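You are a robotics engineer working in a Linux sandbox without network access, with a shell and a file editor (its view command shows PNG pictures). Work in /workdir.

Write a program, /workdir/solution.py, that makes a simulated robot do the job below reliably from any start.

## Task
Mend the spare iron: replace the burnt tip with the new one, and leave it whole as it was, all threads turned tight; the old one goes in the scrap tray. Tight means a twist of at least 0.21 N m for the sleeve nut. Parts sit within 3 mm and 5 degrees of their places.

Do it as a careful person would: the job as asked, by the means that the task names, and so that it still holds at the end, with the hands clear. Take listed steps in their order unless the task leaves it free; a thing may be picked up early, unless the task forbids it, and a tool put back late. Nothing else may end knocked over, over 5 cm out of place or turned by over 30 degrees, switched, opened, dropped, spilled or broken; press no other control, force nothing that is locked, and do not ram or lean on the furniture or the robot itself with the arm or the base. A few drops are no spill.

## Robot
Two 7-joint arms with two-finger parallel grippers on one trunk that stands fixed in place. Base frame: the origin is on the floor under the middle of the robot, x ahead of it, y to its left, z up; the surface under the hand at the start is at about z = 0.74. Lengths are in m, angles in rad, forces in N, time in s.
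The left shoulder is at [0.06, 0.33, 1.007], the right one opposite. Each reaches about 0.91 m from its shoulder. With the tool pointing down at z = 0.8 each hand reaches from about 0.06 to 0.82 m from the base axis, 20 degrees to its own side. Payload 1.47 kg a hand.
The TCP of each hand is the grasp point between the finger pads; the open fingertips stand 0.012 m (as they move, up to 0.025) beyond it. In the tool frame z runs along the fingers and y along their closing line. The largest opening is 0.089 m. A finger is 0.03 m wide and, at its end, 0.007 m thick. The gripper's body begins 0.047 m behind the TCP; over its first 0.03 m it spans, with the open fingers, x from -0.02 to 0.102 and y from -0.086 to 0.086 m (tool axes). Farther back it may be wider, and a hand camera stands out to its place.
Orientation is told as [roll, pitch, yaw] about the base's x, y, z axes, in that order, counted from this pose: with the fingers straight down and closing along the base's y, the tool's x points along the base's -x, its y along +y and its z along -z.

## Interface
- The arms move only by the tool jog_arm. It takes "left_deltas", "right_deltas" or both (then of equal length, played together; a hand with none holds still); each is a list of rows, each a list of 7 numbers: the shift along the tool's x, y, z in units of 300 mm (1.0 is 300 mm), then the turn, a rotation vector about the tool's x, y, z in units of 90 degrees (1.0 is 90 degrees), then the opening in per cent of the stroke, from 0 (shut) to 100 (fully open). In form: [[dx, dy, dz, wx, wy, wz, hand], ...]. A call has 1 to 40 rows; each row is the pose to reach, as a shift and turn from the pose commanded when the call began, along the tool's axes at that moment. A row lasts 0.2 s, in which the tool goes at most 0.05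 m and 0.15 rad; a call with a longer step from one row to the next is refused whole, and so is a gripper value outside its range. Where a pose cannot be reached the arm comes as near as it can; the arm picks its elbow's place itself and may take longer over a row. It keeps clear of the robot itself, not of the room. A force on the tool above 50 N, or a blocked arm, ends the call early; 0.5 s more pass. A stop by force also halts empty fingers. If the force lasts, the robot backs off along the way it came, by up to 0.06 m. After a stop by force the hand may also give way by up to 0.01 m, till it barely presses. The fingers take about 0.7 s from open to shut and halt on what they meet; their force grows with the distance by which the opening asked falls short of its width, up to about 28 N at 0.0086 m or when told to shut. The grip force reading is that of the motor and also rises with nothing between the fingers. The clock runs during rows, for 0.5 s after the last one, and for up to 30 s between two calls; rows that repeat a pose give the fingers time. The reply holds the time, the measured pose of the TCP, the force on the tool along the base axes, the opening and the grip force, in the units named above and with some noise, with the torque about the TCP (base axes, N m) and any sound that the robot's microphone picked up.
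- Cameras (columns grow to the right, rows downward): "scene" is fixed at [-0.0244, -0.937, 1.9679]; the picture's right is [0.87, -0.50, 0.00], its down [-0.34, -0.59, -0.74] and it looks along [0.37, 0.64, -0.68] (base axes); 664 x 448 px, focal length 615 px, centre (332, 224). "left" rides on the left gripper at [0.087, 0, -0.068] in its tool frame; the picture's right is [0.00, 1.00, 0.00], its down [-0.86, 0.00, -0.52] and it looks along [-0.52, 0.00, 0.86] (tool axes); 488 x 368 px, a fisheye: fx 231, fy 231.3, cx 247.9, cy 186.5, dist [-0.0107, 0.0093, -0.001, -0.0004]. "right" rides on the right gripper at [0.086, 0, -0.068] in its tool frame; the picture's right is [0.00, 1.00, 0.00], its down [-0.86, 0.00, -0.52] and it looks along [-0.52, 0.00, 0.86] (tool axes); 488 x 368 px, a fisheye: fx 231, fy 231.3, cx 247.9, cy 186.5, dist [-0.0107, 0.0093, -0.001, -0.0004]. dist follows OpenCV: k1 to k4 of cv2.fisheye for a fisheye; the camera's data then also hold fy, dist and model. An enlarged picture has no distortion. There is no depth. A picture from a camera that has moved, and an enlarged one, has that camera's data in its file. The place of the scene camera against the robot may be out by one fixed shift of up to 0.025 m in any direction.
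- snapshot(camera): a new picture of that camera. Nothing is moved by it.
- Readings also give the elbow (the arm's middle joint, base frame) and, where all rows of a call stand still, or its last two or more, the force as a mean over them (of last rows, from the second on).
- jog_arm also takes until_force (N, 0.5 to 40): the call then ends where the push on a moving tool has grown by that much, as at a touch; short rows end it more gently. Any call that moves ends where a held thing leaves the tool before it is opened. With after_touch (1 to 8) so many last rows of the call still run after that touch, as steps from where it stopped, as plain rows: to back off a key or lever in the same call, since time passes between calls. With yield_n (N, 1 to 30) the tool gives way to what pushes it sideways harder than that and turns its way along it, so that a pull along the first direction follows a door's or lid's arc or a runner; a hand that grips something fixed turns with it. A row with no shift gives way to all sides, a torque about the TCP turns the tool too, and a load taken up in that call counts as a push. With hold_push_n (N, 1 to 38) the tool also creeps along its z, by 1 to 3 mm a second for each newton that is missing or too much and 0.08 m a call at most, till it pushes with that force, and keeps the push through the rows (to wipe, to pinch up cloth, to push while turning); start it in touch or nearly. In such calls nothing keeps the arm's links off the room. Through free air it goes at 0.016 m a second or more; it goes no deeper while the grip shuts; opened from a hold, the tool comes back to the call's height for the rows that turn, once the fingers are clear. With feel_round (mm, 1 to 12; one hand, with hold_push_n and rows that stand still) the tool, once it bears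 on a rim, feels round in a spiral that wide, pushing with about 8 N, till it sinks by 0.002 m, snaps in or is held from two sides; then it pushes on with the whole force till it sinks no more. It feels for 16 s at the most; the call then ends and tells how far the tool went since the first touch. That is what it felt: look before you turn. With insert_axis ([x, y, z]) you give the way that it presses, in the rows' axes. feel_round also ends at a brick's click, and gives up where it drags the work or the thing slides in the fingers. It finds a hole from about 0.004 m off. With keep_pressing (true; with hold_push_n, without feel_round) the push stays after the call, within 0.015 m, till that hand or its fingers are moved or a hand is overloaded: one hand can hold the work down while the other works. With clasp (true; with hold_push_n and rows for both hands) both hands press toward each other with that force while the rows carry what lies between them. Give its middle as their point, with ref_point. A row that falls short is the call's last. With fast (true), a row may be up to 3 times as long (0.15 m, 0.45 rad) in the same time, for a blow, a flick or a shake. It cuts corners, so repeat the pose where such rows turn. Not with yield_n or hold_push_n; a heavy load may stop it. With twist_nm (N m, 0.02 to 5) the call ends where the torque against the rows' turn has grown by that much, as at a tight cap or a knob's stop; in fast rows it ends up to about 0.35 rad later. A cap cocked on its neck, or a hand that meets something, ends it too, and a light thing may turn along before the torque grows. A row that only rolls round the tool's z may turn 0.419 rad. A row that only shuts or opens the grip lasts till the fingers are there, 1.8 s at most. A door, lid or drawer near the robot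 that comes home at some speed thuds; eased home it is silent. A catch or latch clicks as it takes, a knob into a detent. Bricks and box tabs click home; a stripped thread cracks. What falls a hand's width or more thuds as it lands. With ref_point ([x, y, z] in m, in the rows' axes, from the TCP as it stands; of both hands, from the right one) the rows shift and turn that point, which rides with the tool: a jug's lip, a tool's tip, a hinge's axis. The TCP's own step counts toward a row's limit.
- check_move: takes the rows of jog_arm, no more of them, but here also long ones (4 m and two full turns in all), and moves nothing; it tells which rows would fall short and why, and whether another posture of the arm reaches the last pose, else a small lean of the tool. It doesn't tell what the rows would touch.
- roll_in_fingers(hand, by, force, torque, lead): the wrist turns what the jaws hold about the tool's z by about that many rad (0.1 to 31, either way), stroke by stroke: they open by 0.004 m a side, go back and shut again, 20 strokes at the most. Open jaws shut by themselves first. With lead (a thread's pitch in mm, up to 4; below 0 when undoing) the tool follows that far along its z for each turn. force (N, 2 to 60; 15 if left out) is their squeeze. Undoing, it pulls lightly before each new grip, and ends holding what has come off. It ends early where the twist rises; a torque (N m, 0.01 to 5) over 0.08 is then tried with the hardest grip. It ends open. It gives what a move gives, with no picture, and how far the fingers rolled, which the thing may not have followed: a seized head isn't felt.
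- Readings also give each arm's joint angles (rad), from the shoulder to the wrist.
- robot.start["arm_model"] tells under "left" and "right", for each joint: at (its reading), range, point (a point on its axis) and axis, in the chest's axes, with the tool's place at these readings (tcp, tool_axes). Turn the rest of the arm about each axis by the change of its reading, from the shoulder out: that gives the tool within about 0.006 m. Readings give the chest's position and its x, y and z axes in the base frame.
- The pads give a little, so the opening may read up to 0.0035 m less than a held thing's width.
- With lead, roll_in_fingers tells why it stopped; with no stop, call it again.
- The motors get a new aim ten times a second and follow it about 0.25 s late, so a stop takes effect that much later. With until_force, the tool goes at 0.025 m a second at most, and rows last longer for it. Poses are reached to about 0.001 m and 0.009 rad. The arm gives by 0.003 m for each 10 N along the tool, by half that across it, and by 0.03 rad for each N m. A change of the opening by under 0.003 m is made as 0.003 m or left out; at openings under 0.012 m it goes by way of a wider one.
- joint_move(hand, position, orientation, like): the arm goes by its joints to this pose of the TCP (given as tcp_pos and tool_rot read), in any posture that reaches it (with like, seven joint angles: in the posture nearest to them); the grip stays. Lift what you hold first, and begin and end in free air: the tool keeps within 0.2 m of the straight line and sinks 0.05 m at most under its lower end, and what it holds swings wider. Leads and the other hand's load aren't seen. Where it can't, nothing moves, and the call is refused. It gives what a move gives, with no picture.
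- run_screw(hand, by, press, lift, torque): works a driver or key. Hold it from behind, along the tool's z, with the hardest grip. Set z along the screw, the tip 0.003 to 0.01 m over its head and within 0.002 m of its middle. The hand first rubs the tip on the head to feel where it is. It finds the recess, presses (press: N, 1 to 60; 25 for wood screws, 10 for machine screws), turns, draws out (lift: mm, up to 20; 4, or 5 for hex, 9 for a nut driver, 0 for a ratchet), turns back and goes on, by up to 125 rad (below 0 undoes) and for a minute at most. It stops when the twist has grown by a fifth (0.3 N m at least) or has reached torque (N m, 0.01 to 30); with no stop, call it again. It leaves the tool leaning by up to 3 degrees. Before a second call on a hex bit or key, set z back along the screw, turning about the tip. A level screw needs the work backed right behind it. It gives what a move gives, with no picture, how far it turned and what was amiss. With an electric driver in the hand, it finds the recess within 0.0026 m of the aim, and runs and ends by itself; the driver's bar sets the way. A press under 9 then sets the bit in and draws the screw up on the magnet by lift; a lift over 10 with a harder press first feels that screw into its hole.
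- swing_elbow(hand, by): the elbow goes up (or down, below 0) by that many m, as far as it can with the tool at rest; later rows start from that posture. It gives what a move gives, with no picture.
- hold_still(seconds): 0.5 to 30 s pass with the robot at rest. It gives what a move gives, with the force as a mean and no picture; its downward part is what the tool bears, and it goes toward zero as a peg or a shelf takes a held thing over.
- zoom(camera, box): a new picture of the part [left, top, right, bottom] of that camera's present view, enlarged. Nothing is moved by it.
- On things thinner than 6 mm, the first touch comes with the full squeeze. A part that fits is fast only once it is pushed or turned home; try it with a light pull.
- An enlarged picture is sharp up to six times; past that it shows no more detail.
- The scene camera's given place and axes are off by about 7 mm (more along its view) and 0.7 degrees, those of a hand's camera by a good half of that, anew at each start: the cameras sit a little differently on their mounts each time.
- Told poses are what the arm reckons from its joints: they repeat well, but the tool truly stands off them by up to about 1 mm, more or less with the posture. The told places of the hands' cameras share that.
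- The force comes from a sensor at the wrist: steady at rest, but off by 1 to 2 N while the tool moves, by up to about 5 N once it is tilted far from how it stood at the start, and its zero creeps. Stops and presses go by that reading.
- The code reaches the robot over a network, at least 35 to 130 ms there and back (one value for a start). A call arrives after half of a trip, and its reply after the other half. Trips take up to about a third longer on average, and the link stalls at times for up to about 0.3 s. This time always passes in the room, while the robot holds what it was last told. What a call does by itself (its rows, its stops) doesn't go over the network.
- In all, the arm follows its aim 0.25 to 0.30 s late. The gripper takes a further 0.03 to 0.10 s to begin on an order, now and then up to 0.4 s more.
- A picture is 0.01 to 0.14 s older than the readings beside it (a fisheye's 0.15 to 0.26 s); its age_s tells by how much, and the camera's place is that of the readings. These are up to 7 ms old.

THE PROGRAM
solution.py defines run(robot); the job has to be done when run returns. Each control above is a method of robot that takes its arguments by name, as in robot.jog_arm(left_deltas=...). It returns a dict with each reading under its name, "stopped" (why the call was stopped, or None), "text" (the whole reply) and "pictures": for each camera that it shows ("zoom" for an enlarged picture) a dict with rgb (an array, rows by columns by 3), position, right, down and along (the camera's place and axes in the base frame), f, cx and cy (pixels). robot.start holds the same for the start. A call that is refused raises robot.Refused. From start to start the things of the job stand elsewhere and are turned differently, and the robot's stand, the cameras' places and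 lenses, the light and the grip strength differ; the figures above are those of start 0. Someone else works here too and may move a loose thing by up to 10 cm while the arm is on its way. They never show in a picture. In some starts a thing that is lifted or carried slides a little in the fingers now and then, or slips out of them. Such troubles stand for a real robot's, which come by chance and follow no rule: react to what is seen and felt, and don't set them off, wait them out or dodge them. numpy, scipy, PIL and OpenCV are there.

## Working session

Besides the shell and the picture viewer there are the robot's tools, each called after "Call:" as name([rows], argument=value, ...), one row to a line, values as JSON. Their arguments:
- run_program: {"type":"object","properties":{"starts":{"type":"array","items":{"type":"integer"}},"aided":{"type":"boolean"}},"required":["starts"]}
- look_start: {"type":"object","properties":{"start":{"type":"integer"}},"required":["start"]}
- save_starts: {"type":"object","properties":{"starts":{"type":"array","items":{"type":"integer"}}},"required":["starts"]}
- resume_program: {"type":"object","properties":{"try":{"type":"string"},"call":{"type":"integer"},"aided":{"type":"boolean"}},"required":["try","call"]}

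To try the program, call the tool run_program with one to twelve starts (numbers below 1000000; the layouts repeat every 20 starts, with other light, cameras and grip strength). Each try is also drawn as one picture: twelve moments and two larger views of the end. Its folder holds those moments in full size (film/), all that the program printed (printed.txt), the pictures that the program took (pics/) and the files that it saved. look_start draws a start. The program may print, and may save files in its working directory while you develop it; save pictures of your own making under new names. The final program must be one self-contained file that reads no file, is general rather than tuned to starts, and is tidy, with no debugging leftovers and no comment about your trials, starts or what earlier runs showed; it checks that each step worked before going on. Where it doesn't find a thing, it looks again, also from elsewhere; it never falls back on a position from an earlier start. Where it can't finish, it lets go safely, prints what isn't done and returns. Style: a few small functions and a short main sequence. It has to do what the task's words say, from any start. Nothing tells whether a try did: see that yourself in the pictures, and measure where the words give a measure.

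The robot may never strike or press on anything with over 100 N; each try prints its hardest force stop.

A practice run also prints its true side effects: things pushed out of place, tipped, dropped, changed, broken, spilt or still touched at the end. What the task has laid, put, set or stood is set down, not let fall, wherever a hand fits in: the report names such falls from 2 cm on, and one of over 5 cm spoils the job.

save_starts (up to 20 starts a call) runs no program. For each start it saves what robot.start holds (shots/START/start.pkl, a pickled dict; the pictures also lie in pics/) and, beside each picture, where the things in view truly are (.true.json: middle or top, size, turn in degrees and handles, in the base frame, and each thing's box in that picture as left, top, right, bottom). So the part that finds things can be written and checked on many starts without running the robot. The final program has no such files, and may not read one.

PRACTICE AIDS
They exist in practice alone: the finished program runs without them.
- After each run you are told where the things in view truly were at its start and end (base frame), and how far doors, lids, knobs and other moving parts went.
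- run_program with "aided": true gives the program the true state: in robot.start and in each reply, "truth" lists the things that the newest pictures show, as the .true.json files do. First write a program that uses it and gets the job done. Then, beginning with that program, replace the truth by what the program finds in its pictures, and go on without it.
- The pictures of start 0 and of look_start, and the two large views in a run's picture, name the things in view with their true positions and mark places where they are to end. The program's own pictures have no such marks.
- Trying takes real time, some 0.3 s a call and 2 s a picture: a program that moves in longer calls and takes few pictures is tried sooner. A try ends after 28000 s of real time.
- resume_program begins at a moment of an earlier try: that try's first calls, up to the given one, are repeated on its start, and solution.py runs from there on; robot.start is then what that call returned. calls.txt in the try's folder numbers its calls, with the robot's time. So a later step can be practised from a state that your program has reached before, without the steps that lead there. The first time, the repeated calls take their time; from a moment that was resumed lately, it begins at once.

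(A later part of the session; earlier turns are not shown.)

```bash
cd /workdir; ls; ls runs; wc dev/core.py; cat dev/core.py
```

```text
R.pkl
__pycache__
brief.sh
build.sh
cal.pkl
dev
grid.py
m_left.png
m_right.png
mont.py
pics
runs
shots
solution.py
start0
t1.py
t10.py
t11.py
t12.py
t13.py
t14.py
t15.py
t2.py
t3.py
t4.py
t5.py
t6.py
t7.py
t8.py
t9.py
tru.py
v.png
v2.png
002_start0
003_start0
004_start0
005_start0
006_start0
007_start0
009_start0
009_start11
009_start15
009_start17
009_start18
009_start4
009_start5
009_start8
010_start0
011_start0
012_start1
012_start10
012_start11
012_start15
012_start2
012_start3
012_start4
012_start5
012_start6
012_start7
012_start8
012_start9
013_start5
014_start13
014_start14
014_start16
015_start14
016_start14
017_start1
017_start13
017_start14
017_start16
017_start2
017_start3
017_start4
017_start5
017_start7
017_start8
019_start0
  912  5391 44159 dev/core.py
"""Mend the spare iron: nut and sleeve off, burnt tip into the tray, new tip on, sleeve and nut back."""
from collections import namedtuple

import cv2
import numpy as np
from scipy import ndimage
from scipy.optimize import least_squares
from scipy.spatial.transform import Rotation

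UP = np.array([0.0, 0.0, 1.0])
TABLE, TRAY_FLOOR, PLATE, TRAY_RIM, BLOCK = 0.74, 0.744, 0.752, 0.766, 0.775
SEAT, THREAD_END, THREAD_START = 0.83, 0.8214, 0.8275
TRAVEL, OVERVIEW, SHOULDER = 0.955, 1.07, np.array([0.06, -0.33])
FINGER, PINCH = 0.0245, 0.014
PITCH, STROKE, TORQUE = 0.001, 4.5, 0.3
LOW_TILT, HIGH_TILT = -np.pi / 6, np.pi / 3
CELL = 0.002

# A profile is (height, radius) in mm. width is what the jaws read, grip the height at which they pinch,
# seat the height of the foot on the iron, sag the slope of the axis when the part lies on its side.
Part = namedtuple("Part", "name profile width length grip seat sag")
NUT = Part("sleeve nut", ((3, 10.3), (0, 10.3), (0, 14.85), (13.75, 14.85), (14.8, 13.95), (14.8, 7.7), (11, 7.7)),
           0.0299, 0.0148, 0.012, THREAD_START, 0.0)
SLEEVE = Part("sleeve", ((0, 0), (0, 9.55), (2.15, 9.55), (2.15, 7.3), (39.25, 7.3), (41, 6.15), (41, 4.45)),
              0.0145, 0.041, 0.024, SEAT, -0.06)
NEW_TIP = Part("new tip", ((0, 0), (0, 5.4), (36.85, 5.4), (37.8, 4.7), (42.6, 4.7), (62, 0.7), (62, 0)),
               0.0107, 0.062, 0.027, SEAT, 0.0)
OLD_TIP = NEW_TIP._replace(name="burnt tip")
IRON = ((-8.65, 0), (-8.65, 14.85), (5.1, 14.85), (6.15, 13.95), (6.15, 7.3), (39.25, 7.3), (41, 6.15),
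        (41, 4.6), (42.6, 4.7), (62, 0.7), (62, 0))

# A pose of the hand, with the width of what it pinches there.
Grip = namedtuple("Grip", "tcp yaw tilt width")
# How well a part's outline fits a picture with its foot and axis so.
Fit = namedtuple("Fit", "score foot axis")
# Linkage, body, camera and wrist as boxes in the tool frame.
HAND_BOXES = [[[-0.02, -0.065, -0.047], [0.02, 0.065, -0.005]], [[-0.04, -0.086, -0.2], [0.045, 0.086, -0.047]],
              [[0.04, -0.045, -0.11], [0.105, 0.045, -0.047]], [[-0.12, -0.07, -0.3], [0.045, 0.07, -0.2]]]


class Trouble(Exception):
    """A step did not work."""


def unit(v):
    return v / np.maximum(np.linalg.norm(v, axis=-1, keepdims=True), 1e-12)


def span(half, step):
    return np.arange(-round(half / step), round(half / step) + 1) * step


def grid(*axes):
    return np.stack(np.meshgrid(*axes, indexing="ij"), -1).reshape(-1, len(axes))


def at(point, z):
    return np.array([point[0], point[1], z])


def sheet(centre, z):
    """A level square of points, laid out like a picture."""
    side = span(0.36, CELL)
    return at(centre, z) + grid(side, side, [0]).reshape(len(side), len(side), 3)


def attitude(yaw, tilt=0.0):
    """Tool axes as columns; a positive tilt raises the camera's side."""
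    return Rotation.from_euler("yz", [tilt, yaw]).as_matrix() @ np.diag([-1.0, 1.0, -1.0])


def yaw_range(point):
    """The yaws that the right wrist can take over a point."""
    bearing = np.arctan2(*(point[:2] - SHOULDER)[::-1])
    return bearing - 5.85, bearing - 0.45


class View:
    """A hand camera's picture; fix holds the shift and turn of the camera on its mount, and a shift of the arm."""

    def __init__(self, picture, fix):
        self.picture, self.fix = picture, fix
        self.told = np.array([picture["right"], picture["down"], picture["along"]], float)
        self.fisheye = picture.get("model") == "fisheye"
        smooth = cv2.GaussianBlur(picture["rgb"].astype(np.float32), (0, 0), 0.8 if self.fisheye else 1.2)
        self.light = np.log(smooth + 12)
        self.hue = self.light - self.light.mean(2, keepdims=True)
        across, down = (cv2.Sobel(self.light, cv2.CV_32F, *d, scale=1 / 8) for d in ((1, 0), (0, 1)))
        field = ((across + 1j * down) ** 2).mean(2)
        field /= cv2.dilate(np.abs(field), np.ones((3, 3))) + 0.02 ** 2
        self.edges = np.dstack([field.real, field.imag]).astype(np.float32)

    @property
    def axes(self):
        return Rotation.from_rotvec(self.fix[3:6]).as_matrix() @ self.told

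    @property
    def eye(self):
        return self.picture["position"] + self.fix[:3] @ self.told + self.fix[6:]

    def project(self, points):
        """Pixels as complex numbers."""
        q, lens = (points - self.eye) @ self.axes.T, self.picture
        if self.fisheye:
            radius = np.hypot(q[..., 0], q[..., 1]) + 1e-9
            angle = np.arctan2(radius, q[..., 2])
            scale = angle * np.polyval([*lens["dist"][::-1], 1], angle ** 2) / radius
        else:
            scale = 1 / np.maximum(q[..., 2], 1e-3)
        return (lens["cx"] + lens["f"] * scale * q[..., 0]
                + 1j * (lens["cy"] + lens.get("fy", lens["f"]) * scale * q[..., 1]))

    def cast(self, points, z):
        """Where the rays through the points meet a level."""
        return self.eye + (points - self.eye) * (z - self.eye[2]) / (points[..., 2:] - self.eye[2])

    def sample(self, image, points):
        pixels = self.project(points).astype(np.complex64) - (0.5 + 0.5j)
        return cv2.remap(image, pixels.real.copy(), pixels.imag.copy(), cv2.INTER_LINEAR)

    def match(self, profile, foot, shifts, axis=UP):
        """Where among the shifts the picture's edges follow a turned part's outline best, and how well."""
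        points, tangents = outline(profile, foot, axis, self.eye)
        turn = -np.exp(2j * np.angle(self.project(points + 1e-4 * tangents) - self.project(points)))
        normals = np.c_[turn.real, turn.imag].astype(np.float32) / len(turn)
        scores = np.concatenate([np.tensordot(self.sample(self.edges, points + some[:, None]), normals)
                                 for some in np.array_split(shifts, len(shifts) // 2000 + 1)])
        return foot + shifts[scores.argmax()], scores.max()

    def find(self, profile, foot, half, axis=UP):
        for reach, step in ((half, 0.0007), (0.001, 0.0002)):
            foot, score = self.match(profile, foot, grid(span(reach, step), span(reach, step), [0]), axis)
        return foot, score


def outline(profile, foot, axis, eye, gap=0.0015):
    """Points and tangents of the silhouette and the rims of a turned part, as seen from the eye."""
    corners = np.array(profile) / 1000
    walls = np.diff(corners, axis=0)
    eye_height = (eye - foot) @ axis
    toward = eye - foot - eye_height * axis
    distance = np.linalg.norm(toward) + 1e-9
    frame = np.array([toward / distance, np.cross(axis, toward / distance), axis])
    points, tangents = [], []
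    for i, (rise, flare) in enumerate(walls):
        count = round(rise / gap)
        for height, radius in corners[i] + np.outer((np.arange(count) + 0.5) / max(count, 1), walls[i]):
            cos = (radius + flare / rise * (eye_height - height)) / distance
            for sin in np.array([-1, 1]) * np.sqrt(1 - cos * cos) if abs(cos) < 1 else ():
                points.append([radius * cos, radius * sin, height])
                tangents.append([flare * cos, flare * sin, rise])
        height, radius = corners[i]
        convex = walls[i - 1, 1] * rise > walls[i - 1, 0] * flare
        for angle in np.linspace(0, 2 * np.pi, int(2 * np.pi * radius / gap) if i else 0, endpoint=False):
            facing = walls[i - 1:i + 1] @ [distance * np.cos(angle) - radius, height - eye_height] > 0
            if facing.any() if convex else facing.all():
                points.append([radius * np.cos(angle), radius * np.sin(angle), height])
                tangents.append([-np.sin(angle), np.cos(angle), 0])
    points = np.array(points)
    rays = points + np.linspace(0.001, 0.06, 30)[:, None, None] * unit([distance, 0, eye_height] - points)
    solid = np.interp(rays[..., 2], *corners[1:corners[:, 0].argmax() + 1].T, 0, 0)
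    seen = (np.hypot(rays[..., 0], rays[..., 1]) > solid - 0.0005).all(0)
    return foot + points[seen] @ frame, unit(np.array(tangents))[seen] @ frame


class Hand:
    """The right hand. pos and rot reckon the commanded pose, which the readings only scatter around."""

    def __init__(self, robot):
        self.robot, self.reply = robot, robot.start
        self.pos, self.rot = self.measured()
        self.yaw, self.tilt = self.reply["right_tool_rot"][2], 0.0
        self.opening, self.doubt = self.reply["right_gripper_width"], 1.0
        self.fix, self.lens = np.zeros(9), robot.start["pictures"]["right"]
        self.mount = (self.lens["position"] - self.pos) @ self.rot
        self.mount_axes = View(self.lens, self.fix).told @ self.rot
        self.held, self.hold, self.width = None, None, 0.0

    def measured(self):
        rot = Rotation.from_euler("xyz", self.reply["right_tool_rot"]).as_matrix() @ attitude(0)
        return np.array(self.reply["right_tcp_pos"]), rot

    def resync(self):
        """Take the readings for the commanded pose, after a call that chose its own end."""
        (self.pos, self.rot), self.doubt = self.measured(), 4.0
        wrist = self.reply["right_joint angles"][6]
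        rough = np.mean(yaw_range(self.pos)) - wrist
        self.yaw = rough + (self.reply["right_tool_rot"][2] - rough + np.pi) % (2 * np.pi) - np.pi

    def jog(self, steps, **options):
        """Play rows of (shift, turn) in the tool's axes; tells whether the call was stopped."""
        percent = float(np.clip(self.opening / 0.089 * 100, 0, 100))
        rows = [[*map(float, shift / 0.3), *map(float, turn / (np.pi / 2)), percent] for shift, turn in steps]
        self.reply = self.robot.jog_arm(right_deltas=rows, **options)
        pos, rot = self.measured()
        stopped = bool(self.reply["stopped"])
        if stopped or "hold_push_n" in options:
            self.resync()
        else:
            self.pos = self.pos + self.rot @ steps[-1][0]
            self.rot = self.rot @ Rotation.from_rotvec(steps[-1][1]).as_matrix()
            if pos[2] > 0.9 or self.opening > self.reply["right_gripper_width"] - 0.001:
                self.doubt += (max(np.linalg.norm(pos - self.pos) - 0.0013, 0) / 0.0004) ** 2
                gain = self.doubt / (self.doubt + 1)
                self.pos += gain * (pos - self.pos)
                self.rot = Rotation.from_matrix([self.rot, rot]).mean([1 - gain, gain]).as_matrix()
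                self.doubt = gain + 0.03
        if self.held and self.reply["right_gripper_width"] < self.width - 0.003:
            lost, self.held = self.held, None
            self.grip(self.width + 0.014)
            raise Trouble(f"the {lost.name} slipped out of the fingers")
        return stopped

    def move(self, pos, yaw=None, tilt=None, step=0.04, rest=0, **options):
        """Go straight to a pose, in rows of the given length, and rest there for some rows."""
        if yaw is not None and abs(yaw - self.yaw) > 1.0:
            if self.tilt:
                self.move(self.pos, tilt=0.0)
            self.roll(self.yaw - yaw)
        self.yaw, self.tilt = self.yaw if yaw is None else yaw, self.tilt if tilt is None else tilt
        shift = (pos - self.pos) @ self.rot
        turn = Rotation.from_matrix(self.rot.T @ attitude(self.yaw, self.tilt)).as_rotvec()
        count = int(np.clip(max(np.linalg.norm(shift) / step, np.linalg.norm(turn) / 0.13) + 1, 1, 40 - rest))
        shares = np.minimum(np.arange(1, count + rest + 1) / count, 1)
        return self.jog([(share * shift, share * turn) for share in shares], **options)

    def roll(self, angle, sink=0.0, **options):
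        """Turn about the tool's z; a positive angle tightens."""
        count = int(abs(angle) / 0.41) + 1
        self.yaw -= angle
        return self.jog([(UP * sink * k / count, UP * angle * k / count) for k in range(1, count + 1)], **options)

    def travel(self, pos, yaw=None, tilt=0.0):
        """Go up, across and down again, above everything that stands on the bench."""
        if self.pos[2] < TRAVEL - 0.01:
            self.move(at(self.pos, TRAVEL))
        yaw = np.clip(self.yaw if yaw is None else yaw, *yaw_range(pos))
        if self.move(at(pos, max(pos[2], TRAVEL)), yaw, tilt, rest=2):
            raise Trouble("the arm was stopped on its way")
        if pos[2] < TRAVEL and self.move(pos, rest=2, step=0.03):
            raise Trouble("the arm was stopped on its way down")

    def feel(self, z, force=4.0, step=0.0025):
        """Go up or down gently; tells whether something was in the way."""
        return self.move(at(self.pos, z), step=step, until_force=force)

    def touch_down(self, z):
        """Come down till something bears, at about the given height; tells how far above it that was."""
        if self.feel(z + 0.012, step=0.005) or self.feel(z - 0.008, 3.0, 0.0015):
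            return self.pos[2] - z
        raise Trouble("the hand met nothing to bear on")

    def grip(self, opening):
        self.opening = opening
        self.jog([(np.zeros(3), np.zeros(3))] * 2)
        return self.reply["right_gripper_width"]

    def release(self):
        self.held = None
        self.grip(self.width + 0.014)
        self.feel(self.pos[2] + 0.05, 6.0, 0.005)

    def reaches(self, grip):
        shift = (grip.tcp - self.pos) @ self.rot / 0.3
        rolled = UP * (self.yaw - grip.yaw) / (np.pi / 2)
        turn = Rotation.from_matrix(self.rot.T @ attitude(grip.yaw, grip.tilt)).as_rotvec() / (np.pi / 2)
        rows = [[0, 0, 0, *map(float, rolled), 50], [*map(float, shift), *map(float, turn), 50]]
        return "fall short" not in self.robot.check_move(right_deltas=rows)["text"]

    def glance(self):
        return View(self.robot.snapshot(camera="right")["pictures"]["right"], self.fix)

    def zoom(self, point, half):
        """An enlarged picture of what lies within half of the point."""
        pos, rot = self.measured()
        eye, axes = pos + rot @ self.mount, self.mount_axes @ rot.T
        aim = View({**self.lens, "position": eye, **dict(zip(("right", "down", "along"), axes))}, self.fix)
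        middle, reach = aim.project(point), max(41, self.lens["f"] * half / np.linalg.norm(point - eye))
        height, width = self.lens["rgb"].shape[:2]
        box = np.clip(np.array([middle.real, middle.imag] * 2) + reach * np.array([-1, -1, 1, 1]),
                      0, [width, height] * 2)
< truncated lines 362-635 >
...t.score > 0.45:
                break
        if best.foot is not None:
            self.places[part] = best.foot, best.axis
        return part in self.places

    def spots(self):
        """Places on the bare mat with room for the fingers, the roomiest and nearest to the iron first."""
        reach = np.linalg.norm(self.cells[..., :2] - SHOULDER, axis=-1)
        usable = self.floor & (reach < 0.67) & (reach > 0.3) & (self.room > 0.035)
        score = np.where(usable, np.minimum(self.room, 0.07) - 0.2 * self.range, -1)
        return [spot for spot in peaks(score, self.cells, 8, 0.035) if usable[self.cell(spot)]]


def risk(grip, balls):
    """How much of the hand comes too near to the obstacles."""
    finger = np.array([[-0.015, 0.002, -0.01], [0.015, 0.018, FINGER]]) + [0, grip.width / 2, 0]
    boxes = np.array([finger, *HAND_BOXES])
    balls = balls[np.linalg.norm(balls[:, :3] - grip.tcp, axis=1) < (0.36 if grip.tilt > 0 else 0.18)]
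    local = (balls[:, :3] - grip.tcp) @ attitude(grip.yaw, grip.tilt)
    local[:, 1] = np.abs(local[:, 1])
    gaps = np.linalg.norm(local[:, None] - np.clip(local[:, None], boxes[:, 0], boxes[:, 1]), axis=-1)
    nearness = np.maximum(1 - (gaps - balls[:, 3:4]) / [0.007, 0.015, 0.025, 0.02, 0.025], 0)
    return (nearness ** 2 * [3, 1, 1, 1, 1]).max(1, initial=0) @ balls[:, 4]


def yaws_over(point, count=28):
    return np.linspace(*yaw_range(point), count)


def finger_depth(tilt):
    """How far the fingers reach below the TCP."""
    return FINGER * np.cos(tilt) + 0.015 * abs(np.sin(tilt))


def headings(point, axis, quarter_turns):
    """The yaws in the wrist's range that put the camera on the axis's side, plus some quarter turns."""
    low, high = yaw_range(point)
    yaws = low + (np.arctan2(-axis[1], -axis[0]) + np.array(quarter_turns) * np.pi / 2 - low) % (2 * np.pi)
    return yaws[yaws < high + 0.2]


def turning_grips(part, foot, axis):
    """Grips from which a quarter turn brings a lying part upright, or one upside down onto its side."""
    middle = foot + axis * part.length / 2
    z = middle[2] - depth_below(part, axis) + finger_depth(LOW_TILT)
    yaws, back = (yaws_over(foot, 10), part.width) if axis[2] < -0.9 else (headings(foot, axis, [0]), part.length)
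    return [Grip(at(middle + attitude(yaw)[:, 0] * (0.027 - back / 2), z), yaw, LOW_TILT, part.width) for yaw in yaws]


def level_grips(part, foot, axis):
    """Grips with the fingers straight down, each with the cost of choosing it."""
    if axis[2] > 0.9:
        return [(Grip(foot + (part.grip + PINCH) * UP, yaw, 0.0, part.width), 0.3 * abs(yaw)) for yaw in yaws_over(foot)]
    middle = foot + axis * part.length / 2
    z = middle[2] - depth_below(part, axis) + FINGER
    if axis[2] < -0.9:
        return [(Grip(at(middle, z), yaw, 0.0, part.width), 4) for yaw in yaws_over(foot)]
    shank = foot + axis * min(part.length / 2, 0.022)
    ways = [(shank, [0, 2], part.width, 4), (middle, [1, 3], part.length, 12)]
    return [(Grip(at(centre + attitude(yaw)[:, 0] * off, z), yaw, 0.0, width), cost + 200 * abs(off))
            for centre, turns, width, cost in ways for yaw in headings(foot, axis, turns) for off in span(0.011, 0.0055)]


def choose(hand, bench, options, target=None):
    """The cheapest of (grip, cost, ...) that the arm reaches, minding obstacles and grips that have failed."""
    balls = bench.obstacles(target)

    def cost(option):
        grip = option[0]
        failures = sum(np.linalg.norm(grip.tcp - old.tcp) < 0.012 and abs(np.sin(grip.yaw - old.yaw)) < 0.4
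                       and grip.tilt == old.tilt for old in bench.failed)
        return option[1] + risk(grip, balls) + 15 * failures

    for option in sorted(options, key=cost)[:40]:
        if hand.reaches(option[0]):
            return option
    raise Trouble("the arm does not reach there")


def hover(hand, grip):
    hand.opening = grip.width + 0.018
    hand.travel(grip.tcp + 0.06 * UP, grip.yaw, grip.tilt)


def grasp(hand, part, grip, foot, axis=UP):
    """Come down round a part and shut the fingers on it; a fallen one is taken just off the ground."""
    if axis[2] < 0.9:
        foot = foot + hand.touch_down(grip.tcp[2]) * UP
        hand.move(hand.pos + 0.0012 * UP)
    elif hand.feel(grip.tcp[2], step=0.005):
        if hand.pos[2] > grip.tcp[2] + 0.005:
            raise Trouble(f"the fingers met something on their way to the {part.name}")
        hand.move(hand.pos + 0.0012 * UP)
    pos, rot = hand.measured()
    hand.width = hand.grip(0)
    if not -0.003 < hand.width - grip.width < 0.003 + 0.002 * (part is SLEEVE):
        hand.grip(grip.width + 0.018)
        raise Trouble(f"the fingers did not get the {part.name}")
    hand.held, hand.hold = part, ((foot + axis * part.length / 2 - pos) @ rot * [1, 0, 1], axis @ rot)


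def pick(hand, bench, part, turn=0):
    """Take a loose part; the higher turn is, the sooner a fallen one is taken so that it can be turned up."""
    if part not in bench.places and not bench.search(part):
        raise Trouble(f"the {part.name} was not found")
    foot, axis = bench.places[part]
    options = [(grip, cost * max(turn, 1)) for grip, cost in level_grips(part, foot, axis)]
    options += [(grip, 0) for grip in turning_grips(part, foot, axis) if turn and axis[2] < 0.9]
    try:
        grip, _ = choose(hand, bench, options, part)
    finally:
        del bench.places[part]
    hover(hand, grip)
    if axis[2] > 0.9:
        seen, score = hand.zoom(foot + 0.02 * UP, 0.045).find(part.profile, foot, 0.006)
        if score < 0.33:
            raise Trouble(f"the {part.name} is not where it was")
        foot, grip = seen, grip._replace(tcp=grip.tcp + seen - foot)
        hand.move(at(grip.tcp, hand.pos[2]))
    bench.failed.append(grip)
    grasp(hand, part, grip, foot, axis)
    bench.failed.pop()
    hand.feel(hand.pos[2] + 0.02, 12.0, 0.004)
    return axis[2] > 0.9


def placing(hand, spot, yaw, tilt):
    """The grip that sets the held part down on a spot, and its foot and axis there."""
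    offset, axis = (attitude(yaw, tilt) @ vector for vector in hand.hold)
    middle = spot + depth_below(hand.held, axis) * UP
    tcp = middle - offset
    tcp[2] = max(tcp[2], spot[2] + finger_depth(tilt))
    return Grip(tcp, yaw, tilt, hand.width), middle - axis * hand.held.length / 2, axis


def set_down(hand, bench, grip, foot, axis):
    """Lower the held part till it bears and let go; one that was turned over is looked for anew when needed."""
    bench.failed.append(grip)
    hand.move(at(grip.tcp, hand.pos[2]))
    if hand.touch_down(grip.tcp[2]) > 0.018:
        raise Trouble(f"something is in the way where the {hand.held.name} should go")
    bench.failed.pop()
    if axis[2] > 0.9 and not grip.tilt:
        bench.places[hand.held] = at(foot, TABLE), UP
    hand.release()


def park(hand, bench):
    """Put the held part on the mat, turned up by a quarter turn if it was taken for that."""
    part, tilt = hand.held, HIGH_TILT if abs(hand.hold[1][0]) > 0.3 and abs(hand.hold[1][2]) > 0.3 else 0.0
    if hand.pos[2] < 0.9:
        hand.move(at(hand.pos, TRAVEL))
    bench.look()
    if not bench.spots():
        bench.overview(-0.05)
    balls, options = bench.obstacles(), []
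    for rank, spot in enumerate(bench.spots()):
        for yaw in yaws_over(spot, 19):
            grip, foot, axis = placing(hand, spot, yaw, tilt)
            later = [0] if axis[2] > 0.9 else [risk(other, balls) for other in turning_grips(part, foot, axis)]
            options.append((grip, min(later, default=99) + 0.4 * rank + 0.3 * abs(yaw - hand.yaw), foot, axis))
    grip, _, foot, axis = choose(hand, bench, options)
    hand.travel(grip.tcp + 0.06 * UP, grip.yaw, grip.tilt)
    set_down(hand, bench, grip, foot, axis)


def lay_in_tray(hand, bench):
    """Lay the held part down in the tray, after a last look from just above it."""
    for side in (0.06, -0.12, 0.12, 0.0):
        if bench.tray is None:
            bench.overview(side)
            continue
        tray = bench.tray
        grips = [placing(hand, tray, yaw, 0.0)[0] for yaw in yaws_over(tray)]
        grip, _ = choose(hand, bench, [(grip, 0.3 * abs(grip.yaw - hand.yaw)) for grip in grips])
        hand.travel(grip.tcp + 0.11 * UP, grip.yaw)
        bench.look()
        if bench.tray is not None and np.linalg.norm(bench.tray - tray) < 0.015:
            grip, foot, axis = placing(hand, bench.tray, grip.yaw, 0.0)
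            hand.move(grip.tcp + 0.06 * UP)
            return set_down(hand, bench, grip, foot, axis)
    raise Trouble("the tray was not found")


def pull_off(hand, part, foot, tilt=0.0):
    """Draw a part off the iron."""
    yaw = np.mean(yaw_range(foot)) if tilt else np.clip(hand.yaw, *yaw_range(foot))
    grip = Grip(foot + part.grip * UP - PINCH * attitude(yaw, tilt)[:, 2], yaw, tilt, part.width)
    hover(hand, grip)
    grasp(hand, part, grip, foot)
    if hand.feel(hand.pos[2] + 0.07, 12.0, 0.004):
        hand.release()
        raise Trouble(f"the {part.name} does not come off")


def nut_grip(foot, yaw):
    """As deep a grip as leaves the palm clear of the iron's point."""
    return Grip(at(foot, max(foot[2] + NUT.grip + PINCH, SEAT + 0.0195)), yaw, 0.0, NUT.width)


def unscrew(hand, foot):
    """Undo the nut stroke by stroke till a light pull takes it along, and lift it off."""
    yaw, rise = yaw_range(foot)[1] - STROKE, STROKE / (2 * np.pi) * PITCH
    hover(hand, nut_grip(foot, yaw))
    for _ in range(16):
        grasp(hand, NUT, nut_grip(foot, yaw), foot)
        hand.roll(-STROKE, -rise)
        foot = at(foot, min(foot[2] + rise, max(foot[2], THREAD_START)))
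        if foot[2] > THREAD_START - 0.002 and not hand.feel(hand.pos[2] + 0.006, 5.0, 0.001):
            if not hand.feel(hand.pos[2] + 0.07, 12.0, 0.004):
                return
            hand.feel(nut_grip(foot, yaw).tcp[2])
        hand.held = None
        hand.grip(NUT.width + 0.009)
        hand.move(at(foot, hand.pos[2]), yaw)
    raise Trouble("the nut does not come off")


def fit(hand, bench):
    """Lower the held part over the iron, feeling round where it catches, and let go once it is down."""
    part, yaw = hand.held, np.clip(hand.yaw, *yaw_range(bench.iron))
    tcp = at(bench.iron, part.seat + part.length / 2) - attitude(yaw) @ hand.hold[0]
    hand.travel(at(tcp, TRAVEL), yaw)
    hand.move(at(tcp, TRAVEL - 0.01), rest=1)
    for tolerance in (0.003, 0.003, 0.018, 0.018):
        hand.feel(tcp[2] - 0.004)
        if hand.pos[2] < tcp[2] + tolerance:
            return hand.release()
        hand.jog([(np.zeros(3), np.zeros(3))] * 3, hold_push_n=6, feel_round=4)
    hand.feel(TRAVEL, 12.0, 0.005)
    raise Trouble(f"the {part.name} does not go on")


def tighten(hand):
    """Turn the nut home; it is tight when the full torque is met twice running."""
    for _ in range(2):
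        hand.reply = hand.robot.roll_in_fingers(hand="right", by=2.0, force=30, torque=TORQUE, lead=PITCH * 1000)
        hand.resync()
        if "rose to the torque" not in (hand.reply["stopped"] or ""):
            return False
    return True


def screw_on(hand, foot):
    """Run the nut down with a light grip, then tighten it."""
    grip = nut_grip(foot, yaw_range(foot)[1])
    hover(hand, grip)
    grasp(hand, NUT, grip, foot)
    hand.held = None
    for _ in range(15):
        hand.grip(NUT.width - 0.004)
        if hand.roll(STROKE, STROKE / (2 * np.pi) * PITCH, twist_nm=0.12) and tighten(hand):
            return hand.release()
        hand.grip(NUT.width + 0.009)
        hand.move(at(foot, max(hand.pos[2], SEAT + 0.0195)), grip.yaw)
    raise Trouble("the nut does not get tight")


def take_off(hand, bench, part):
    foot = bench.on_iron(part)
    if foot is None:
        return True
    if part is NUT:
        unscrew(hand, foot)
    else:
        pull_off(hand, part, foot)
    park(hand, bench)


def scrap(hand, bench, part):
    foot = bench.on_iron(part)
    if foot is not None:
        pull_off(hand, part, foot, HIGH_TILT)
    elif not bench.search(part):
        pick(hand, bench, SLEEVE)
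        raise Trouble(f"the {part.name} is not in sight; it may stick in the sleeve")
    elif ndimage.binary_erosion(bench.red, iterations=2)[bench.cell(spine(part, *bench.places[part])[3])]:
        return True
    else:
        pick(hand, bench, part)
    lay_in_tray(hand, bench)


def put_on(hand, bench, part):
    foot = bench.on_iron(part)
    if foot is not None and foot[2] < part.seat + 0.003:
        return True
    if foot is not None:
        pull_off(hand, part, foot)
    else:
        for turn in range(1, 7):
            if pick(hand, bench, part, turn):
                break
            park(hand, bench)
        else:
            raise Trouble(f"the {part.name} does not stay upright")
    fit(hand, bench)


def fasten(hand, bench, part):
    foot = put_on(hand, bench, part) and bench.on_iron(part)
    if foot is None:
        return False
    screw_on(hand, foot)
    foot = bench.on_iron(part)
    if foot is not None and foot[2] > THREAD_END + 0.0025:
        unscrew(hand, foot)
        raise Trouble("the nut was tight before it was home")
    return foot is not None


def let_go(hand, bench):
    """Get the hand up and empty, with anything it holds put down on the mat."""
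    hand.feel(max(hand.pos[2], min(hand.pos[2] + 0.08, TRAVEL)), 12.0, 0.005)
    if hand.held:
        park(hand, bench)


def insist(step, hand, bench, part, attempts=10):
    """Repeat a step till it sees that its work is done; tells whether it came to that."""
    upset = False
    for _ in range(attempts):
        try:
            if upset:
                let_go(hand, bench)
            upset = False
            if step(hand, bench, part):
                return True
        except (Trouble, hand.robot.Refused) as trouble:
            print(trouble)
            upset = True
    return False


def park_left(robot):
    pos = np.array(robot.start["left_tcp_pos"])
    rot = Rotation.from_euler("xyz", robot.start["left_tool_rot"]).as_matrix() @ attitude(0)
    shift = (np.array([0.25, 0.45, 1.13]) - pos) @ rot
    count = int(np.linalg.norm(shift) / 0.04) + 1
    robot.jog_arm(left_deltas=[[*map(float, shift * k / count / 0.3), 0, 0, 0, 100] for k in range(1, count + 1)])


def run(robot):
    steps = [(take_off, NUT), (take_off, SLEEVE), (scrap, OLD_TIP), (put_on, NEW_TIP), (put_on, SLEEVE), (fasten, NUT)]
    hand = Hand(robot)
    try:
        park_left(robot)
        bench = Bench(hand, find_iron(hand))
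        bench.search(NEW_TIP)
        while steps and insist(steps[0][0], hand, bench, steps[0][1]):
            steps.pop(0)
        let_go(hand, bench)
        hand.travel(at(hand.pos, OVERVIEW))
    except (Trouble, robot.Refused) as trouble:
        print(trouble)
    left = ", ".join(f"{step.__name__.replace('_', ' ')} the {part.name}" for step, part in steps)
    print(f"Not done: {left}." if steps else "The iron has its new tip and is tight.")
```

```bash
cd /workdir; cat dev/hooks.py; cat brief.sh; cat build.sh; cat t9.py; cat t8.py
```

```text
# ---------------- development hooks ----------------
import time as _time, traceback as _tb, functools as _ft, pickle as _pk
_LOG = open('log.txt', 'w', buffering=1)
_N = [0]
_SHOW = ('new tip', 'burnt tip', 'tip sleeve', 'sleeve nut', 'tip stand', 'scrap tray', 'leaflet', 'black test lead', 'power supply')
_W = {'new tip': .0107, 'burnt tip': .0107, 'tip sleeve': .0145, 'sleeve nut': .0299}
def _log(*a): print(*a, file=_LOG)
def _fmt(v):
    if isinstance(v, np.ndarray): return str(v.round(4).tolist()) if v.size < 10 else 'arr'
    if isinstance(v, Part): return v.name
    if isinstance(v, (float, np.floating)): return f'{v:.4g}'
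    if isinstance(v, (tuple, list)): return '(' + ','.join(_fmt(x) for x in v[:4]) + ')'
    if isinstance(v, (int, str, bool, np.bool_, type(None))): return str(v)
    return '.'
class _Spy:
    def __init__(s, r):
        s._r = r; s.start = r.start; s.Refused = r.Refused; s.seen = {}; s.inhand = None
        if 'right' not in s.start['pictures']: s.start = {**s.start, 'pictures': r.snapshot(camera='right')['pictures']}
    def __getattr__(s, name):
        def call(**kw):
            _N[0] += 1
            r = getattr(s._r, name)(**kw)
            o = {k: v for k, v in kw.items() if not k.endswith('deltas')}
            rows = kw.get('right_deltas')
            if 'right_tcp_pos' in r:
                _log(f" #{_N[0]} {name[:4]} t{r['clock']:.0f}", f"n{len(rows)} g{rows[-1][6]:.0f}" if rows else '', o or '', 'p', *r['right_tcp_pos'], 'r', *r['right_tool_rot'], 'F', *r.get('right_mean force', r['right_contact_force']), 'T', r['right_torque'][2], 'w', r['right_gripper_width'], r['right_grasp_force'], 'q7', r['right_joint angles'][6], ('| ' + r['stopped'][:110]) if r['stopped'] else '',
                     *[l[:150] for l in r['text'].split('\n') if not l.startswith(('clock', 'left_', 'right', 'chest', 'stopped'))])
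            else:
                _log(f" #{_N[0]} {name}", o, r['text'][:90].replace('\n', ' / ') if name == 'check_move' else '')
                for p in r.get('pictures', {}).values(): _pk.dump({**p, 'truth': r.get('truth')}, open(f'p{_N[0]:03d}.pkl', 'wb'))
            for t in r.get('truth') or []:
                if t['name'] in _SHOW and 'centre' in t:
                    c = np.array(t['centre']); tag = 'TRUE'
                    if 'right_tcp_pos' not in r:
                        if s.inhand == t['name']: continue
                    elif t['name'] in _SHOW[:4] and np.linalg.norm(c - r['right_tcp_pos']) < 0.035 and r['right_grasp_force'] > 15 and abs(r['right_gripper_width'] - _W[t['name']]) < 0.003:
                        c = ((c - r['right_tcp_pos']) @ Rotation.from_euler('xyz', r['right_tool_rot']).as_matrix() @ attitude(0)).round(4); tag = 'HELD'; s.inhand = t['name']
                    elif s.inhand == t['name']: s.inhand = None
                    now = np.array([*c, t.get('tilt', 0) / 1500]); old = s.seen.get((tag, t['name']))
                    if old is None or np.abs(now - old).max() > 0.0018:
                        _log('     ', tag, t['name'], c.tolist(), 'tilt', t.get('tilt', 0), 'yaw', t.get('yaw')); s.seen[tag, t['name']] = now
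            return r
        return call
def _wrap(f, name):
    @_ft.wraps(f)
    def g(*a, **k):
        loud = name not in _QUIET
        if loud: _log('>>', name, *[x for x in map(_fmt, a) if x != '.'])
        try: r = f(*a, **k)
        except Trouble as e: _log('!!', name, e); raise
        if r is not None: _log('<<', name, _fmt(r), _fmt(a[0][0].fix) if name == 'calibrate' else '')
        return r
    return g
_QUIET = ('find', 'recognise', 'identify', 'calibrate', 'choose', 'is_burnt', 'changes', 'on_iron')
for _n in 'find_iron feel_axis calibrate choose pick pull_off park unscrew scrap fit screw_on tighten take_off put_on fasten on_iron lay_in_tray let_go'.split():
    if _n in globals(): globals()[_n] = _wrap(globals()[_n], _n)
for _c, _ns in ((View, 'find'), (Bench, 'search on_iron recognise')):
    for _n in _ns.split():
        if hasattr(_c, _n): setattr(_c, _n, _wrap(getattr(_c, _n), _n))
_match = View.match
def _m(self, profile, foot, shifts, axis=UP):
    r = _match(self, profile, foot, shifts, axis)
    if len(shifts) > 1000 and np.ptp(shifts[:, 2]) > 0.03:
        _log('   ONIRON', profile[1][1], _fmt(r))
    return r
View.match = _m
_DROPS = int(_CFG)
_move = Hand.move
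_left = {}
def _mv(self, pos, yaw=None, tilt=None, **k):
    if _DROPS and self.held and max(self.pos[2], pos[2]) > 0.94 and np.linalg.norm(pos - self.pos) > 0.05 and _left.get(self.held.name, 0) < 1 and _RNG.random() < 0.1 * _DROPS:
        _left[self.held.name] = 1
        f = _RNG.uniform(0.2, 0.9); _move(self, self.pos + (pos - self.pos) * f, tilt=self.tilt + _RNG.choice([0, 0.25, -0.25]) * (self.pos[2] > 0.94 and pos[2] > 0.94))
        part, self.held = self.held, None
        self.grip(self.width + 0.012); _log('### DROPPED', part.name); self.held = part; self.grip(0)
    return _move(self, pos, yaw, tilt, **k)
Hand.move = _mv
_search = Bench.search
def _s(self, part):
    r = _search(self, part); _log('   PLACE', part.name, _fmt(self.places.get(part))); return r
Bench.search = _s
_run = run
def run(robot):
    global _RNG; _RNG = np.random.default_rng(int(robot.start['pictures']['right']['rgb'].sum()))
    try: _run(_Spy(robot))
    except Exception: _tb.print_exc(); _log(_tb.format_exc())
# brief log of a run: troubles, drops, places and the truth after them
grep -E '^(###|!!|   PLACE|>> (pick|park|fit|lay_in|screw_on|pull_off|let_go)|<< choose|      TRUE (leaflet|black|power|scrap|tip stand)|Trace)|left the tool' runs/$1/log.txt | tail -n +6 | sed -e 's/.*left the tool.*/   REAL SLIP/' | cut -c1-${2:-110}
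(cat dev/core.py; echo "_CFG=${1:-0}"; cat dev/hooks.py) > solution.py && python -m py_compile solution.py && python -m pyflakes dev/core.py 2>/dev/null
from t8 import *
from PIL import Image
run=sys.argv[1]; ns=[int(a) for a in sys.argv[2:]]
ims=[]
for n in ns:
    p=P(run,n); im=Image.fromarray(p['rgb']); print(n,im.size,p['f'],p.get('age_s')); ims.append(im)
W=sum(i.width for i in ims[:3]); rows=(len(ims)+2)//3; H=max(i.height for i in ims)
o=Image.new('RGB',(max(i.width for i in ims)*min(3,len(ims)),H*rows))
for k,i in enumerate(ims): o.paste(i,((k%3)*max(j.width for j in ims),(k//3)*H))
o.save('v.png')
import sys,pickle,glob,re,time; sys.path.insert(0,'dev')
from core import *
def getfix(run): 
    l=[l for l in open(f'runs/{run}/log.txt') if '<< calibrate' in l][0]; a=re.findall(r'\[[^\]]*\]',l); return np.array(eval(a[0])),np.array(eval(a[1]))
def pics(run,kind):
    return [int(re.match(r' #(\d+)',l)[1]) for l in open(f'runs/{run}/log.txt') if re.match(r' #\d+ '+kind,l)]
def P(run,n): return pickle.load(open(f'runs/{run}/p{n:03d}.pkl','rb'))
class FH:
    def __init__(s,run,seq): s.iron,s.fix=getfix(run); s.run=run; s.seq=list(seq); s.pos=at(s.iron,1.); s.yaw=0; s.tilt=0; s.held=None
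    def travel(s,*a): pass
    def reaches(s,g): return True
    def glance(s): return View(P(s.run,s.seq.pop(0)),s.fix)
if __name__=='__main__':
    run='012_start7'; n=pics(run,'snap'); print(n)
    h=FH(run,[n[2],n[3],n[4],n[-2]]); t=time.time(); b=Bench(h,h.iron); v=b.look(); print(b.tray,len(b.clutter),len(b.tall),b.spots()[:3],time.time()-t)
    b.places[NEW_TIP]=(np.array([.3205,-.1497,.752]),UP); balls=b.obstacles(NEW_TIP)
    t=time.time(); print(choose(h,[(g,c+risk(g,balls)) for g,c in level_grips(NEW_TIP,*b.places[NEW_TIP])]),time.time()-t)
    ax=unit(np.array([1,1.,0])); print(turning_grips(NEW_TIP,np.array([.4,-.2,.7454]),ax),len(level_grips(NEW_TIP,np.array([.4,-.2,.7454]),ax)))
    print(b.changes(b.first_sights[0][1],b.first_sights[0][1]))
    v=View(pickle.load(open('runs/013_start5/b.pkl','rb')),getfix('012_start5')[1]); t=time.time()
    for p in (NUT,SLEEVE,NEW_TIP): print(identify(v,p,np.array([.495,.19,.747])),time.time()-t)
    print(b.is_burnt(v,np.array([.495,.19,.747]),ax))
    h.held=NEW_TIP; h.width=.0107; g=turning_grips(NEW_TIP,np.array([.4,-.2,.7454]),ax)[0]; R=attitude(g.yaw,g.tilt); h.hold=((np.array([.4,-.2,.7454])+ax*.031-g.tcp)@R,ax@R); print(placing(h,np.array([.4,-.1,.74]),-2.5,HIGH_TILT))
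```

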